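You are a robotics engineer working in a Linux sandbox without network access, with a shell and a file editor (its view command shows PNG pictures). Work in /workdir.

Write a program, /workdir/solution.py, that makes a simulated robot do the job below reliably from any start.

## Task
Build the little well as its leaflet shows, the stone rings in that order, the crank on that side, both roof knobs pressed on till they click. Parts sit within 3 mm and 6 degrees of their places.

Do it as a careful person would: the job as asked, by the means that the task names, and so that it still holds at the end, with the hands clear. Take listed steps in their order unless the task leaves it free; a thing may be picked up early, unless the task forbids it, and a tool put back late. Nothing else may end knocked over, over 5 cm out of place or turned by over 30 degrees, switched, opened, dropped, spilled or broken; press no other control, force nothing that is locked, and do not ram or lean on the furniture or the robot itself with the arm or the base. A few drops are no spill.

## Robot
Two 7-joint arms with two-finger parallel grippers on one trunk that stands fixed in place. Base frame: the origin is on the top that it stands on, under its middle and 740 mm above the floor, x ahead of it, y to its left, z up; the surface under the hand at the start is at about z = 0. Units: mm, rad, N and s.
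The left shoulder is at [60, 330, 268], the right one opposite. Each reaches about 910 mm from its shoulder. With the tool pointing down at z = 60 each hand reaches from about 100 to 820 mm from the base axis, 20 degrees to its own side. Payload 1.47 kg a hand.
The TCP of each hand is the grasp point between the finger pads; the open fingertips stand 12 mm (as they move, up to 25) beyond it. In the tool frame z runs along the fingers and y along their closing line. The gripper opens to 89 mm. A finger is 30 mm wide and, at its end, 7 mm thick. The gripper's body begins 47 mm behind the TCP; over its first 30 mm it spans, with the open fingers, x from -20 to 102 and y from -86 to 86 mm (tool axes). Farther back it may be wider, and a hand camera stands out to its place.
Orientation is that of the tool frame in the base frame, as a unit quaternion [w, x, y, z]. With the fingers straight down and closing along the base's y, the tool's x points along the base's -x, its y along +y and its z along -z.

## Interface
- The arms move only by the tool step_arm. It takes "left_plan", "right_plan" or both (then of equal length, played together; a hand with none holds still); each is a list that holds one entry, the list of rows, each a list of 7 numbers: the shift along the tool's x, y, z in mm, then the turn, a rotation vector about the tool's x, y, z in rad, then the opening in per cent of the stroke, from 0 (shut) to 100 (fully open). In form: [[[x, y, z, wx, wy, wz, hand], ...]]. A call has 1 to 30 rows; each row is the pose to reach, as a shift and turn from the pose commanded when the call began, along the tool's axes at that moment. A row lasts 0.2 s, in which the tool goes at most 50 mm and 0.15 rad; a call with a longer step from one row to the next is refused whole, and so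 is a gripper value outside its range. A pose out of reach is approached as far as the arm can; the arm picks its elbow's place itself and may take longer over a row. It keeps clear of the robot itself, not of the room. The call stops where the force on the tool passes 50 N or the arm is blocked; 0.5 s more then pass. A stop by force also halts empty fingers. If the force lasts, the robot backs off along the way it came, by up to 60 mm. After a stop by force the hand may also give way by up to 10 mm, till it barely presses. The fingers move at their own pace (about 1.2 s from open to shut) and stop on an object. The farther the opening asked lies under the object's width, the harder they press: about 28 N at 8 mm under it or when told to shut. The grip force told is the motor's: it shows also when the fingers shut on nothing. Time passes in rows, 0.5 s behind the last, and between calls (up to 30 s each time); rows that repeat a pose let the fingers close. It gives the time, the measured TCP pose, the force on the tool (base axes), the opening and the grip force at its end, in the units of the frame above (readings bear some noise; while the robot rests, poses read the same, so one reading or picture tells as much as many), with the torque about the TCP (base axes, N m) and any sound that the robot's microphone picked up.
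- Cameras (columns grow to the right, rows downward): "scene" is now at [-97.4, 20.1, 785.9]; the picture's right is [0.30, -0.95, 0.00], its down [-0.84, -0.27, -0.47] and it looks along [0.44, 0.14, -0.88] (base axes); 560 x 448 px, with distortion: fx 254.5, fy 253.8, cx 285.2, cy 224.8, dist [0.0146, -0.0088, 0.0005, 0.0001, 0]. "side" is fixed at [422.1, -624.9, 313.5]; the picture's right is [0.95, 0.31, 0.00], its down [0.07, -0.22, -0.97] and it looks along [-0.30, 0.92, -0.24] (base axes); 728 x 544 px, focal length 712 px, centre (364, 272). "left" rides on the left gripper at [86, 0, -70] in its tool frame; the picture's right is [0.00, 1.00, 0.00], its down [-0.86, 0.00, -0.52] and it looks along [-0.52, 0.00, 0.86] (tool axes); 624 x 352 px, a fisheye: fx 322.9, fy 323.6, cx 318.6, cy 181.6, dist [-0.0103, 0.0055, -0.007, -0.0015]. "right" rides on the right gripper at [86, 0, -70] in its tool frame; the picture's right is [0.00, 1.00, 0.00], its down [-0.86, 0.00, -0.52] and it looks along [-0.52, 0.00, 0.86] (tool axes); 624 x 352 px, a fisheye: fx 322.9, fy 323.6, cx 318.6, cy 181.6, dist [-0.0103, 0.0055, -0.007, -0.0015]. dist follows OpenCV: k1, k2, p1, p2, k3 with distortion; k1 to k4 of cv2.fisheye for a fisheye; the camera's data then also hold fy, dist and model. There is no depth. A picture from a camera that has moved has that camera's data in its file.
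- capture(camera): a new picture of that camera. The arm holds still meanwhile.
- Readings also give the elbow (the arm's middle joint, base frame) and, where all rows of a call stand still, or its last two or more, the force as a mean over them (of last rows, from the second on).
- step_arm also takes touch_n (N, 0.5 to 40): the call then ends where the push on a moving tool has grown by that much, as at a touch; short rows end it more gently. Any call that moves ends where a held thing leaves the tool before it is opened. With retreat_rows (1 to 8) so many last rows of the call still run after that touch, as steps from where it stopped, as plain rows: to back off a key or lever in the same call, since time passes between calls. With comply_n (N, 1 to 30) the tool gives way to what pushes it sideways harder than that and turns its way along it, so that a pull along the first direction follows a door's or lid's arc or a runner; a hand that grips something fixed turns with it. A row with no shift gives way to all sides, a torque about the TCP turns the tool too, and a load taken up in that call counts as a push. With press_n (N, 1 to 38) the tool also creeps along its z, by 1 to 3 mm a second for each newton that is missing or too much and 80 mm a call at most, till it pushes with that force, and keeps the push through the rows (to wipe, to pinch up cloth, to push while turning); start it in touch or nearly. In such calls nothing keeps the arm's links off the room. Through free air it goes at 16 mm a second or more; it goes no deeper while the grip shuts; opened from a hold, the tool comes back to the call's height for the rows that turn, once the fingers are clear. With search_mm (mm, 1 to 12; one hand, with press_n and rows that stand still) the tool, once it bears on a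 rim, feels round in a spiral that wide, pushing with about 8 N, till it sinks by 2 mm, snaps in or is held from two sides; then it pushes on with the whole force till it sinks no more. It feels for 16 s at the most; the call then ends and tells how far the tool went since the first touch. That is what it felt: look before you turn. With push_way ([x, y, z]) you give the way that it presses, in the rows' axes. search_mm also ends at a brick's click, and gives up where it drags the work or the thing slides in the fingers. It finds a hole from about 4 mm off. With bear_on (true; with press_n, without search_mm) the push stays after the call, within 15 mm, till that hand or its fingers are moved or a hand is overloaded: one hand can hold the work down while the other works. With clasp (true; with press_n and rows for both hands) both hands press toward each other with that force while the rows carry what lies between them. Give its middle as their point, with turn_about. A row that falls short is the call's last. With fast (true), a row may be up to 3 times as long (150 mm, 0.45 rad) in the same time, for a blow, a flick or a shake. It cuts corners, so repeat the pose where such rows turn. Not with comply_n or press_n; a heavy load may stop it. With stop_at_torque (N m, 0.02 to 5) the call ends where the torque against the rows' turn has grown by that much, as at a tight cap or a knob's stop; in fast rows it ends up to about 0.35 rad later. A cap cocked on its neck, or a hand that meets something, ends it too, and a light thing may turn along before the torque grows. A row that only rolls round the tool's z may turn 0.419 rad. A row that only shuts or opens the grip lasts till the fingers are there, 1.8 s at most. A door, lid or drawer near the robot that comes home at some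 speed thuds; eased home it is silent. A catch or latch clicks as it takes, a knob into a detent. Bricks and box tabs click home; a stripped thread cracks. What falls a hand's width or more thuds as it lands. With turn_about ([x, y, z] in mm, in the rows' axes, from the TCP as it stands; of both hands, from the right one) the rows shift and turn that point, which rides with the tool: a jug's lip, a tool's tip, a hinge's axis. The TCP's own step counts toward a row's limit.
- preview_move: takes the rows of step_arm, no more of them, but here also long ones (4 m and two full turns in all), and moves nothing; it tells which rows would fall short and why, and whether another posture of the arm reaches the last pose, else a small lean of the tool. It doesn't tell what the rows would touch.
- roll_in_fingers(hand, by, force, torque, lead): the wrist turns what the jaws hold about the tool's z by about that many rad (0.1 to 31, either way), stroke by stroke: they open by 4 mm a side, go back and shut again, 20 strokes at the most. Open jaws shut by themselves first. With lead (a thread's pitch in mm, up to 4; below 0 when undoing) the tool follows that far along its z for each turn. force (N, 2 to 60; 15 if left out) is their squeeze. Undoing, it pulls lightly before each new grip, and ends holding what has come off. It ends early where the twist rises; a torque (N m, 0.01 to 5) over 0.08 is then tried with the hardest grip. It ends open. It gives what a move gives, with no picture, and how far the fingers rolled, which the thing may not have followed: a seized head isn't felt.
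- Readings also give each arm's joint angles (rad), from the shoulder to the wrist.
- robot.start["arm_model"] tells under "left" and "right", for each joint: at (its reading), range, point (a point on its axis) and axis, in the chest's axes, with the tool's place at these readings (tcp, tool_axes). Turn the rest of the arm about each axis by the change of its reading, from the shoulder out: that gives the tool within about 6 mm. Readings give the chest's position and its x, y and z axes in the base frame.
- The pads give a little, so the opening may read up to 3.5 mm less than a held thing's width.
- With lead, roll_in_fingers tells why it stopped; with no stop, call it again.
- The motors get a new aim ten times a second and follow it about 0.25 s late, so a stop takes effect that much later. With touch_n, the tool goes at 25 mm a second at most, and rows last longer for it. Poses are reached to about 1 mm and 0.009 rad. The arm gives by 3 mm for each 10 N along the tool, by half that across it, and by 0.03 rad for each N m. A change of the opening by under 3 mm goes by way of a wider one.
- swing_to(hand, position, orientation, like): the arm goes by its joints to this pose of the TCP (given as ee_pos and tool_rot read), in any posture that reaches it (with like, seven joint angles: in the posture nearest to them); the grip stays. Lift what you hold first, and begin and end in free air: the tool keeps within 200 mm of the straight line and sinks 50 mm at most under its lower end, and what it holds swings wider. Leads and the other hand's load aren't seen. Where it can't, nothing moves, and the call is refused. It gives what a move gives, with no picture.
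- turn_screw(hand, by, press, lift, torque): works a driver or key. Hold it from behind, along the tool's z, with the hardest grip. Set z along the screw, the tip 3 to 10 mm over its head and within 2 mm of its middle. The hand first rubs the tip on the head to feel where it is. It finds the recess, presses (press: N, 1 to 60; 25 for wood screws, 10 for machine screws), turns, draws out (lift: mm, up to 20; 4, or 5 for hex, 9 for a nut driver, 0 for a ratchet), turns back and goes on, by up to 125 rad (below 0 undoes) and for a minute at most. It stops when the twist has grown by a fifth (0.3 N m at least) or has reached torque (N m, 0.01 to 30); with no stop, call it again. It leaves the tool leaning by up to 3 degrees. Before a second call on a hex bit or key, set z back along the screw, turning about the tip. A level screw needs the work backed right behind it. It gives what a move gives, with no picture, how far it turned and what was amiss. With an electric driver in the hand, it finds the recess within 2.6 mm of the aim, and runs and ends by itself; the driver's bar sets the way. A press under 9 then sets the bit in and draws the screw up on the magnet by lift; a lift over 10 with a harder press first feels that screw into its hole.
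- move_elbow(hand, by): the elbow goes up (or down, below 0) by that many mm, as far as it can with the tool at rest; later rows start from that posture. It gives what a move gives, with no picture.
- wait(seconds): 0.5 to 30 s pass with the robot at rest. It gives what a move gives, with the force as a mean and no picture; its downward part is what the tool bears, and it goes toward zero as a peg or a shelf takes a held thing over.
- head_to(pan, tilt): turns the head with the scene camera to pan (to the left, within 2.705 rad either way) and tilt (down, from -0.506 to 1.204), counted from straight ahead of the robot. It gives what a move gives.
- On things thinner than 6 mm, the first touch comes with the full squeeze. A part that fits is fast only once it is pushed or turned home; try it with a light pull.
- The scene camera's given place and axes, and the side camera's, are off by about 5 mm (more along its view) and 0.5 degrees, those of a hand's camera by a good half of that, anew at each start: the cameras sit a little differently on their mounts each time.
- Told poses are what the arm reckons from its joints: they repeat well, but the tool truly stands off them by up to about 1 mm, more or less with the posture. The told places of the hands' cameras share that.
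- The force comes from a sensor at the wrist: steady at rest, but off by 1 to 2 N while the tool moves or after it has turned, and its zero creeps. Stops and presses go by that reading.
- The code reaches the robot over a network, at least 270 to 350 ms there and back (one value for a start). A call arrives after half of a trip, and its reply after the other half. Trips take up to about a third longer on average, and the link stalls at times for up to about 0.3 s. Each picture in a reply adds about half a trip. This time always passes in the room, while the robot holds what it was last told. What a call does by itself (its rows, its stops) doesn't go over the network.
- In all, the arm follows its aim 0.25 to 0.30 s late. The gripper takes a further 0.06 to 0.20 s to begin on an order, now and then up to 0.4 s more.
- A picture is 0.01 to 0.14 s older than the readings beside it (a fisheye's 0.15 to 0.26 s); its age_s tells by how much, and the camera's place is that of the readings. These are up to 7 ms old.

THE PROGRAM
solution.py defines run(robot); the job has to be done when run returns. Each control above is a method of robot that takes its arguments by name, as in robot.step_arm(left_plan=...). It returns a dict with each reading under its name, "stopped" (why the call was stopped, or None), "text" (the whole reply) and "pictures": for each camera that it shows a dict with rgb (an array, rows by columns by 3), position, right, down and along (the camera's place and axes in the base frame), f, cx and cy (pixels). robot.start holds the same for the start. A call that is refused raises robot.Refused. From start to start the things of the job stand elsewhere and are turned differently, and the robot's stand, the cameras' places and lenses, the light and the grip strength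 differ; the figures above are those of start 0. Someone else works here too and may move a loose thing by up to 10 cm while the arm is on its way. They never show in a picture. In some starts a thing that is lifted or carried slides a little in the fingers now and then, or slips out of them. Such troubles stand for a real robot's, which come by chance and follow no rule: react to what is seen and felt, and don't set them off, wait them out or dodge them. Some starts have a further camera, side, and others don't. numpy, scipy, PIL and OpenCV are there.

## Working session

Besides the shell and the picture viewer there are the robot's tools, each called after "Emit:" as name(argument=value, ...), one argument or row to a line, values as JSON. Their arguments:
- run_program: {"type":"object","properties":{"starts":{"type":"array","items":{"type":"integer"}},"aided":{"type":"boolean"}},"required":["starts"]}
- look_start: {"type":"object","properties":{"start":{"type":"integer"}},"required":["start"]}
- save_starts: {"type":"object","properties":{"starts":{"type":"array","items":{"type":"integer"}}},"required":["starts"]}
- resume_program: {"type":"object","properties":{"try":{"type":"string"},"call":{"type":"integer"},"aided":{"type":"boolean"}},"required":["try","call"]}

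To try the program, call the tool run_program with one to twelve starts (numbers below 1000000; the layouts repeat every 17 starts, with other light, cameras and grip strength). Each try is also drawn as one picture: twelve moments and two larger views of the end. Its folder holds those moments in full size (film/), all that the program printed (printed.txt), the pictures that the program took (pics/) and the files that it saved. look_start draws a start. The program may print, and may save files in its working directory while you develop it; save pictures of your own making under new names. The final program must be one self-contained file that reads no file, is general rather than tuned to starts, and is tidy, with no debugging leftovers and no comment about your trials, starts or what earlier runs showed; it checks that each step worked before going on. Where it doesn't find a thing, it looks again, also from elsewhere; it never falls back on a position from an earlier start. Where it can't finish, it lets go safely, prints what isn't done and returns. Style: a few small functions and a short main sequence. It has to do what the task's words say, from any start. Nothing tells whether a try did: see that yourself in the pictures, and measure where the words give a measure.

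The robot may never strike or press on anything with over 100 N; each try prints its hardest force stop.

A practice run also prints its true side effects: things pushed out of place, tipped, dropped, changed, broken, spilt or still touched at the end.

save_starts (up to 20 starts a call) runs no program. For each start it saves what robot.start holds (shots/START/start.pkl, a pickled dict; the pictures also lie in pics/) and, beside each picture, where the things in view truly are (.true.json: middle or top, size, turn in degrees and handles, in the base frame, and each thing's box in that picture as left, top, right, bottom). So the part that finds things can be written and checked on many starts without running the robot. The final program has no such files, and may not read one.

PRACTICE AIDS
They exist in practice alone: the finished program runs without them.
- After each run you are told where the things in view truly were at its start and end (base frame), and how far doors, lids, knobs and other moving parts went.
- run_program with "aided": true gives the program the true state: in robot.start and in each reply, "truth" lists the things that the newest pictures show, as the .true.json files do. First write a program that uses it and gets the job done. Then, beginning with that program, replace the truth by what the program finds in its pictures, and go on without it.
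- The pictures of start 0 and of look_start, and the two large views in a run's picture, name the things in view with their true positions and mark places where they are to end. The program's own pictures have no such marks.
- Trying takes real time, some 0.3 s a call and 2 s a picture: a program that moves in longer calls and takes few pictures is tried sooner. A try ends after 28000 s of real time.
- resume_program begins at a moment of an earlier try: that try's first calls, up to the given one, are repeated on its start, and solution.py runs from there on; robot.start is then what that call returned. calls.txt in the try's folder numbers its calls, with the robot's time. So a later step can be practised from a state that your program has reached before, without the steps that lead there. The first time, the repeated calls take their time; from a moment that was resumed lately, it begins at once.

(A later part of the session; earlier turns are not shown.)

```bash
cd /workdir && ls src dev runs && wc -l src/* && cat runs/012_start9/log.txt | tail -40
```

```text
dev:
armfit.py
cache_cal0.pkl
cache_cal1.pkl
cache_cal10.pkl
cache_cal11.pkl
cache_cal12.pkl
cache_cal13.pkl
cache_cal14.pkl
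cache_cal15.pkl
cache_cal16.pkl
cache_cal2.pkl
cache_cal3.pkl
cache_cal4.pkl
cache_cal5.pkl
cache_cal6.pkl
cache_cal7.pkl
cache_cal8.pkl
cache_cal9.pkl
cam.py
d1.py
d2.py
data.py
dims.py
kin.py
lib0.py
lib1.py
log.py
m.png
mont.py
ortho.py
p1.json
plan.py
res.pkl
sheet.py
summ.py
summ.txt
t1.py
t2.py
t3.py
t4.py
t5.py
t6.py
t7.py
t8.py
t9.py
t_collect.py
t_noise.py

runs:
002_start0
003_start8
004_start16
005_start1
006_start16
007_start0
007_start16
008_start1
008_start2
008_start3
008_start4
008_start5
008_start6
008_start7
008_start8
009_start10
009_start11
009_start12
009_start13
009_start14
009_start15
009_start9
010_start9
011_start9
012_start9

src:
00_head.py
10_geometry.py
20_parts.py
30_sight.py
40_arm.py
50_room.py
60_job.py
   14 src/00_head.py
  135 src/10_geometry.py
   94 src/20_parts.py
  239 src/30_sight.py
  254 src/40_arm.py
  135 src/50_room.py
  194 src/60_job.py
 1065 total
== STEP grey ring clock 158.00 cpu 51.37
look grey ring 0.49 [-4.86 -4.24  0.    0.    0.   -0.06]
down [-0.23 -0.02  0.54  0.18 -0.14 -0.03] [ 0.1 -0.1  0. ]
shut 52.80 [ 0.04  0.15 -0.16 -0.07 -0.09 -0.03] [0.  0.  0.7]
lifted None 52.80 [ 0.6  0.  -0.4]
measure loose 0.30 [-1.54 -0.17  0.95  0.08 -2.19  0.  ] firm 0.24 [-0.42 -0.12] base 0.60 0.47 [ 0.21  0.22  0.21 -0.09]
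measure loose 0.32 [-0.24 -0.25 -0.21  0.09  0.38  0.  ] firm 0.32 [-0.46 -0.25] base 0.63 0.39 [-0.45 -0.16 -0.1  -0.02]
entry [-0.49 -0.13 -0.42 -0.03  0.05 -0.15]
  STOP step_arm stopped in row 13 (left hand): the force on the tool changed by as much as was asked; the 
descend short 0.30 [ 0.22 -0.13 -0.3  -0.13  0.09 -0.15] [-0.3  0.2  0.7] 
check 0.33 0.72 [ 0.03 -1.95  2.83 -0.   -0.   -0.02]
== STEP red ring clock 185.60 cpu 54.11
look red ring 0.35 [-5.5  -4.18  0.    0.    0.   -0.09]
down [ 0.35  0.33  0.43 -0.    0.   -0.15] [-0.1  0.1  0.1]
shut 58.00 [ 0.32  0.24  0.03 -0.07  0.09 -0.15] [0.3 0.2 0.2]
lifted None 58.00 [ 0.2  0.2 -0.1]
measure loose 0.25 [-1.22 -0.25  0.08 -0.14 -1.41 -0.  ] firm 0.21 [-0.77 -0.31] base 0.72 0.39 [ 0.26 -0.04 -0.49  0.12]
measure loose 0.31 [ 0.48  0.32 -0.78  0.23  0.1   0.01] firm 0.30 [-0.23  0.28] base 0.73 0.37 [ 0.03 -0.07  0.27 -0.02]
entry [ 0.41 -0.04  0.07  0.07 -0.1   0.18]
  STOP step_arm stopped in row 9 (left hand): the force on the tool changed by as much as was asked; the c
descend short 1.24 [ 0.12  0.11 -1.24  0.07 -0.1   0.18] [-0.1  0.3  1. ] 
check 0.34 1.00 [-0.47 -1.39  2.15 -0.   -0.   -0.04]
== STEP pail clock 213.00 cpu 56.66
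look pail 0.43 [ 3.96  1.6   0.    0.    0.   -0.  ]
down [ 0.21  0.14  0.52 -0.01 -0.09 -0.08] [0.  0.4 0.2]
shut 18.70 [ 0.16  0.24  0.01 -0.01 -0.09 -0.08] [0.1 0.4 0.6]
lifted None 18.70 [-0.2  0.1 -0.2]
measure loose 0.44 [-2.5  -0.59  0.76  0.35 -3.96 -0.09] firm 0.28 [-0.89 -0.28] base 0.78 0.37 [-0.55  0.38 -0.77 -0.04]
measure loose 0.20 [-1.63  0.04  1.83  0.08  2.98 -0.02] firm 0.23 [-0.71  0.02] base 0.74 0.21 [ 0.39 -0.34  0.73  0.1 ]
entry [ 0.08 -0.15  0.57 -0.05 -0.01  0.15]
  STOP step_arm stopped in row 5 (left hand): the force on the tool changed by as much as was asked; the c
descend short 6.52 [-1.22 -0.61 -6.41 -0.05 -0.01  0.15] [-0.2  0.2  0.5] 
measure loose 0.20 [-0.59  0.42  1.39  0.18  0.28 -0.04] firm 0.21 [0.49 0.37] base 0.75 0.21 [0.22 0.09 0.12 0.02]
entry [ 0.28  0.6  -0.06 -0.05 -0.01  0.16]
  STOP step_arm stopped in row 6 (left hand): the force on the tool changed by as much as was asked; the c
descend short 6.00 [-1.55  0.49 -5.8   0.06 -0.05  0.15] [-0.3  0.4  0.2] 
measure loose 0.19 [-1.53 -0.14  2.27  0.07  2.36 -0.02] firm 0.23 [-0.23 -0.23] base 0.76 0.22 [ 0.04  0.07 -0.07 -0.01]
entry [ 0.26  0.26 -0.07 -0.11  0.   -0.36]
  STOP step_arm stopped in row 6 (left hand): the force on the tool changed by as much as was asked; the c
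descend short 6.61 [-1.01  0.15 -6.55 -0.21  0.04 -0.34] [0.4 0.2 0.9] 
```

```bash
cd /workdir && cat src/00_head.py src/10_geometry.py src/20_parts.py
```

```text
"""Builds the little well that its leaflet shows.

The hand camera is calibrated on the well's base, the leaflet is read, and each part is found by
fitting its shape to the edges in the pictures. A part is looked at again before it is gripped, in
the fingers and in its place. Lengths are in mm, angles in degrees (joints in rad), poses are 4 x 4.
"""
import itertools
from collections import namedtuple

import cv2
import numpy as np
from numpy.linalg import inv, norm
from scipy.optimize import least_squares
from scipy.spatial.transform import Rotation
# ---------------------------------------------------------------- poses and solids

def shift(x=0.0, y=0.0, z=0.0):
    pose = np.eye(4)
    pose[:3, 3] = x, y, z
    return pose


def turn(x=0.0, y=0.0, z=0.0):
    """The pose turned by a rotation vector in degrees."""
    pose = np.eye(4)
    pose[:3, :3] = cv2.Rodrigues(np.radians([x, y, z], dtype=float))[0]
    return pose


def twist(six):
    return shift(*six[:3]) @ turn(*six[3:])


def untwist(pose):
    return np.r_[pose[:3, 3], Rotation.from_matrix(pose[:3, :3]).as_rotvec(degrees=True)]


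def moved(pose, points):
    return np.asarray(points, float) @ pose[:3, :3].T + pose[:3, 3]


def spot(pose):
    return pose[:3, 3]


def heading(pose):
    return np.degrees(np.arctan2(pose[1, 0], pose[0, 0]))


def unit(vectors):
    return vectors / (norm(vectors, axis=-1, keepdims=True) + 1e-9)


def grid(*axes):
    return np.stack(np.meshgrid(*axes, indexing="ij"), -1)


Solid = namedtuple("Solid", "kind pose half")  # a flat one is only an outline, as of a hole


def box(x, y, z, pose=np.eye(4)):
    """A block given by its ranges along x, y and z."""
    ends = np.array([x, y, z], float)
    return Solid("box", pose @ shift(*ends.mean(1)), np.ptp(ends, axis=1) / 2)


def rod(radius, z, pose=np.eye(4)):
    return Solid("rod", pose @ shift(z=np.mean(z)), np.array([radius, radius, np.ptp(z) / 2]))


def ball(radius, middle):
    return Solid("ball", shift(*middle), np.full(3, float(radius)))


def square(half, z, pose=np.eye(4)):
    return box((-half, half), (-half, half), z, pose)


def placed(pose, solids):
    return [solid._replace(pose=pose @ solid.pose) for solid in solids]


def local(solid, points):
    return (points - solid.pose[:3, 3]) @ solid.pose[:3, :3]


def distance(solids, points):
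    """How far each point is from the nearest solid; below zero inside."""
    nearest = np.full(points.shape[:-1], 1e4)
    for solid in solids:
        p = np.abs(local(solid, points))
        if solid.kind == "ball":
            over = norm(p, axis=-1, keepdims=True) - solid.half[0]
        elif solid.kind == "rod":
            over = np.stack([norm(p[..., :2], axis=-1), p[..., 2]], -1) - solid.half[1:]
        else:
            over = p - solid.half
        nearest = np.minimum(nearest, norm(np.maximum(over, 0), axis=-1) + np.minimum(over.max(-1), 0))
    return nearest


def hidden(solids, points, eye, swell=-0.25):
    """Which points the solids hide from the eye."""
    result = np.zeros(len(points), bool)
    for solid in solids:
        if solid.half[2] == 0:
            continue
        p, half = local(solid, points), solid.half + swell
        d = local(solid, eye) - p + 1e-9
        ends = np.stack([(-half - p) / d, (half - p) / d])
        first, last = np.maximum(ends.min(0).max(1), 0), np.minimum(ends.max(0).min(1), 1)
        if solid.kind != "box":
            n = 2 if solid.kind == "rod" else 3
            a, b = (d[:, :n] ** 2).sum(1), (p * d)[:, :n].sum(1)
            root = np.sqrt(np.maximum(b * b - a * ((p[:, :n] ** 2).sum(1) - half[0] ** 2), 0))
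            first, last = np.maximum(first, (-b - root) / a), np.minimum(last, (-b + root) / a)
        result |= first < last
    return result


def curves(solid, eye, step):
    """The edges and contours of a solid as seen from the eye: runs of points in its own frame."""
    def line(a, b):
        return np.linspace(a, b, int(norm(np.subtract(a, b)) / step) + 3)

    def circle(middle, u, v):
        t = np.linspace(0, 2 * np.pi, int(2 * np.pi * norm(u) / step) + 9)[:, None]
        return middle + np.cos(t) * u + np.sin(t) * v

    r, _, h = solid.half
    if solid.kind == "ball":
        u = unit(np.cross(eye, [0.6, 0.8, 0.001]))
        return [circle(0, r * u, r * unit(np.cross(eye, u)))]
    levels = {h, -h}
    if solid.kind == "box":
        corners = list(itertools.product((r, -r), (solid.half[1], -solid.half[1]), levels))
        return [line(a, b) for a, b in itertools.combinations(corners, 2) if np.not_equal(a, b).sum() == 1]
    runs = [circle([0, 0, z], np.array([r, 0, 0]), np.array([0, r, 0])) for z in levels]
    if h and norm(eye[:2]) > r:
        for t in np.arctan2(eye[1], eye[0]) + np.array([1, -1]) * np.arccos(r / norm(eye[:2])):
            runs.append(line([r * np.cos(t), r * np.sin(t), -h], [r * np.cos(t), r * np.sin(t), h]))
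    return runs


def outline(solids, eye, step):
    """Points along all edges and contours, with the way each runs."""
    runs = [moved(solid.pose, run) for solid in solids for run in curves(solid, local(solid, eye), step)]
    return (np.concatenate([(run[1:] + run[:-1]) / 2 for run in runs]),
            unit(np.concatenate([run[1:] - run[:-1] for run in runs])))
# ---------------------------------------------------------------- the kit and the robot as solids

# A paint is a tint and its spread; a tint is log brightness, red over green and green over blue against the table.
PAINTS = {"wood": ((-0.35, 0.2, 0.18), (0.5, 0.07, 0.09)), "brass": ((-0.3, 0.2, 0.48), (0.5, 0.08, 0.15)),
          "green": ((-0.42, -0.09, 0.04), (0.3, 0.035, 0.06)), "slate": ((-0.72, 0, -0.1), (0.25, 0.05, 0.08)),
          "red": ((-0.34, 0.23, 0), (0.5, 0.07, 0.06)), "tin": ((-0.4, -0.04, -0.07), (0.35, 0.04, 0.07)),
          "grey": ((-0.22, -0.01, -0.03), (0.35, 0.04, 0.04)), "cream": ((-0.12, 0.03, 0.06), (0.35, 0.04, 0.04)),
          "print": ((-0.5, -0.02, -0.04), (0.2, 0.06, 0.08))}

# The probes are points that show the paint; after a turn by the period about z the part looks the same.
Kind = namedtuple("Kind", "shape paint probes period pinch", defaults=[None])
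# The fingers close along y on this width at this height, and their tips stay above the floor.
Pinch = namedtuple("Pinch", "width height floor")


def dots(x, y, z):
    return grid(x, y, z).reshape(-1, 3).astype(float)


def ring(paint, radius):
    probes = [spot(turn(z=angle) @ shift(22.7, 0, 12)) for angle in range(0, 360, 30)]
    return Kind([rod(radius, (0, 12)), rod(19.1, (12, 12))], paint, np.array(probes), 0, Pinch(2 * radius, 6, 2))


ALONG_X = turn(y=90)
SHAFT, SEAT = shift(0, 8), shift(-44.7, -32.3)
SOCKETS = [shift(-52, 20), shift(52, 20)]
NESTS = [shift(-30, 0, 5), shift(30, 0, 5)]
SHEET = shift(z=6) @ turn(x=60)
AXLE = shift(z=7.8) @ turn(x=-17)
KINDS = {
    "base": Kind([box((-78, 78), (-56, 56), (0, 12)), rod(18.2, (12, 60), SHAFT), rod(15.2, (60, 60), SHAFT),
                  rod(14.4, (12, 19.4), SEAT), rod(11.3, (19.4, 19.4), SEAT),
                  *(square(10.4, (12, 32), socket) for socket in SOCKETS),
                  *(square(6.4, (32, 32), socket) for socket in SOCKETS)],
                 "green", dots((-70, -20, 25, 70), (-48, -10, 48), [12]), 360),
    "leaflet": Kind([box((-210, 210), (0, 300), (-2, 0), SHEET), box((78.5, 169.5), (11, 77.5), (0, 0), SHEET),
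                     *(box((-201, 201), (7.5, top), (0, 0), SHEET) for top in (94.5, 182, 269.5)),
                     *(box(u, (95, 269), (0, 0), SHEET) for u in ((-101, 0), (0, 101)))],
                    "print", moved(SHEET, dots((85, 110, 135, 160), (18, 40), [0])), 360),
    "block": Kind([box((-50, 50), (-18, 18), (0, 5)), *(square(17, (0, 18), nest) for nest in NESTS)],
                  "wood", dots((-42, -18, 18, 42), (-12, 12), [23]), 180),
    "grey ring": ring("grey", 26.4),
    "cream ring": ring("cream", 26.4),
    "red ring": ring("red", 28.4),
    "pail": Kind([rod(10, (0, 22.3)), rod(8.4, (22.3, 22.3))], "tin", dots((-3, 3), (-3, 3), (6, 16)), 0, Pinch(20, 16, 10)),
    "post": Kind([square(6, (0, 112)), rod(2.9, (112, 157)),
                  box((-4.2, 4.2), (-18, -6), (72.5, 76.5)), box((-4.2, 4.2), (-18, -15.5), (76.5, 86))],
                 "wood", dots([0], [0], range(30, 110, 10)), 360, Pinch(12, 102, 92)),
    "windlass": Kind(placed(AXLE, [rod(7.8, (-44.5, 44.5), ALONG_X), rod(2.9, (-59, 69), ALONG_X), rod(8.8, (-13, 13), ALONG_X),
                                   box((64.6, 67.6), (0, 20), (-2, 2)), rod(2.5, (66, 82.4), shift(y=18) @ ALONG_X)]),
                     "wood", dots((-40, -30, -20, 20, 30, 40), [0], [7.8]), 360, Pinch(16, 7.8, 2)),
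    "beam": Kind([box((-64, 64), (-8, 8), (0, 10)), *(rod(4.15, (10, 10), shift(x)) for x in (-52, 52))],
                 "wood", dots((-60, -40, -20, 0, 20, 40, 60), [0], [10]), 180, Pinch(16, 5, 2)),
    "roof": Kind([box((-70, 70), (-7, 7), (22, 37)), *(rod(4.15, (37, 37), shift(x)) for x in (-52, 52)),
                  *(box((-70, 70), (0, 42), (-3, 0), turn(z=way) @ shift(0, 7, 27) @ turn(x=-35.5)) for way in (0, 180))],
                 "slate", dots((-60, -20, 20, 60), (-28, 28), [12]), 180, Pinch(14, 33, 28.5)),
    "knob": Kind([rod(6.7, (0, 6.5)), ball(7.3, (0, 0, 10.5))], "brass", dots((-2, 2), (-2, 2), [9]), 0, Pinch(15, 10, 3)),
}

# The arm stretched upward, from its foot with y outward: link, the ends of a capsule and its radius.
LINKS = [(1, (0, 0, 170), (0, 10, 267), 50), (2, (0, -70, 267), (0, -70, 365), 52),
         (2, (0, 0, 365), (0, 0, 440), 48), (3, (0, 0, 440), (40, -10, 560), 52),
         (4, (52, 75, 560), (-15, 75, 660), 48), (4, (-25, 0, 660), (-25, 0, 740), 45),
         (5, (-25, 0, 800), (-25, -55, 903), 40), (6, (-25, 10, 903), (-101, 0, 903), 44),
         (6, (-101, 0, 940), (-101, 0, 1010), 43)]
HEAD_POLE = [rod(47, (0, 80)), box((-95, 70), (-27, 27), (80, 104)),
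             rod(20, (0, 800), pose=shift(-2, 0, 104) @ turn(y=-14.3))]
DOWN = turn(y=180)
FULLY_OPEN = 88.8


def fingertip(opening):
    """How far the fingertips stand beyond the TCP."""
    return np.sqrt(55 ** 2 - (opening / 2 - 8.9) ** 2) - 30


def fingers(opening):
    tip, gap = fingertip(opening), opening / 2
    return [solid for side in (np.eye(4), turn(z=180)) for solid in placed(side, [
        box((-15, 15), (gap, gap + 7), (tip - 9, tip)), box((-15, 15), (gap, gap + 13), (-70, tip - 8)),
        box((-15, 15), (gap, gap + 45), (-80, tip - 45))])]


def hand_spheres(opening):
    """The gripper with its camera as rows of x, y, z and radius in the tool frame."""
    tip, gap = fingertip(opening), opening / 2
    finger = [(x, gap + 3.5, tip - 3.5, 3.5) for x in (-11, -4, 4, 11)]
    finger += [(x, gap + y, tip, 0) for x in (-15, 15) for y in (0, 7)]
    finger += [(x, gap + 6.5, tip - back, 6.5) for x in (-9, 0, 9) for back in (14, 24, 34, 44)]
    finger += [(x, gap + 20, tip - 55, 10) for x in (-6, 6)]
    finger += [(x, 42 + 0.41 * opening, -45 - 0.29 * opening, 11) for x in (-5, 5)]
    finger += [(0, 30, -74, 26), (0, 28, -105, 32), (0, 8, -74, 26), (-47, 8, -92, 18), (88, 4, -80, 21)]
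    return np.vstack([finger, np.multiply(finger, (1, -1, 1, 1)), [(60, 0, -104, 10), (0, 0, -135, 43)]])
```

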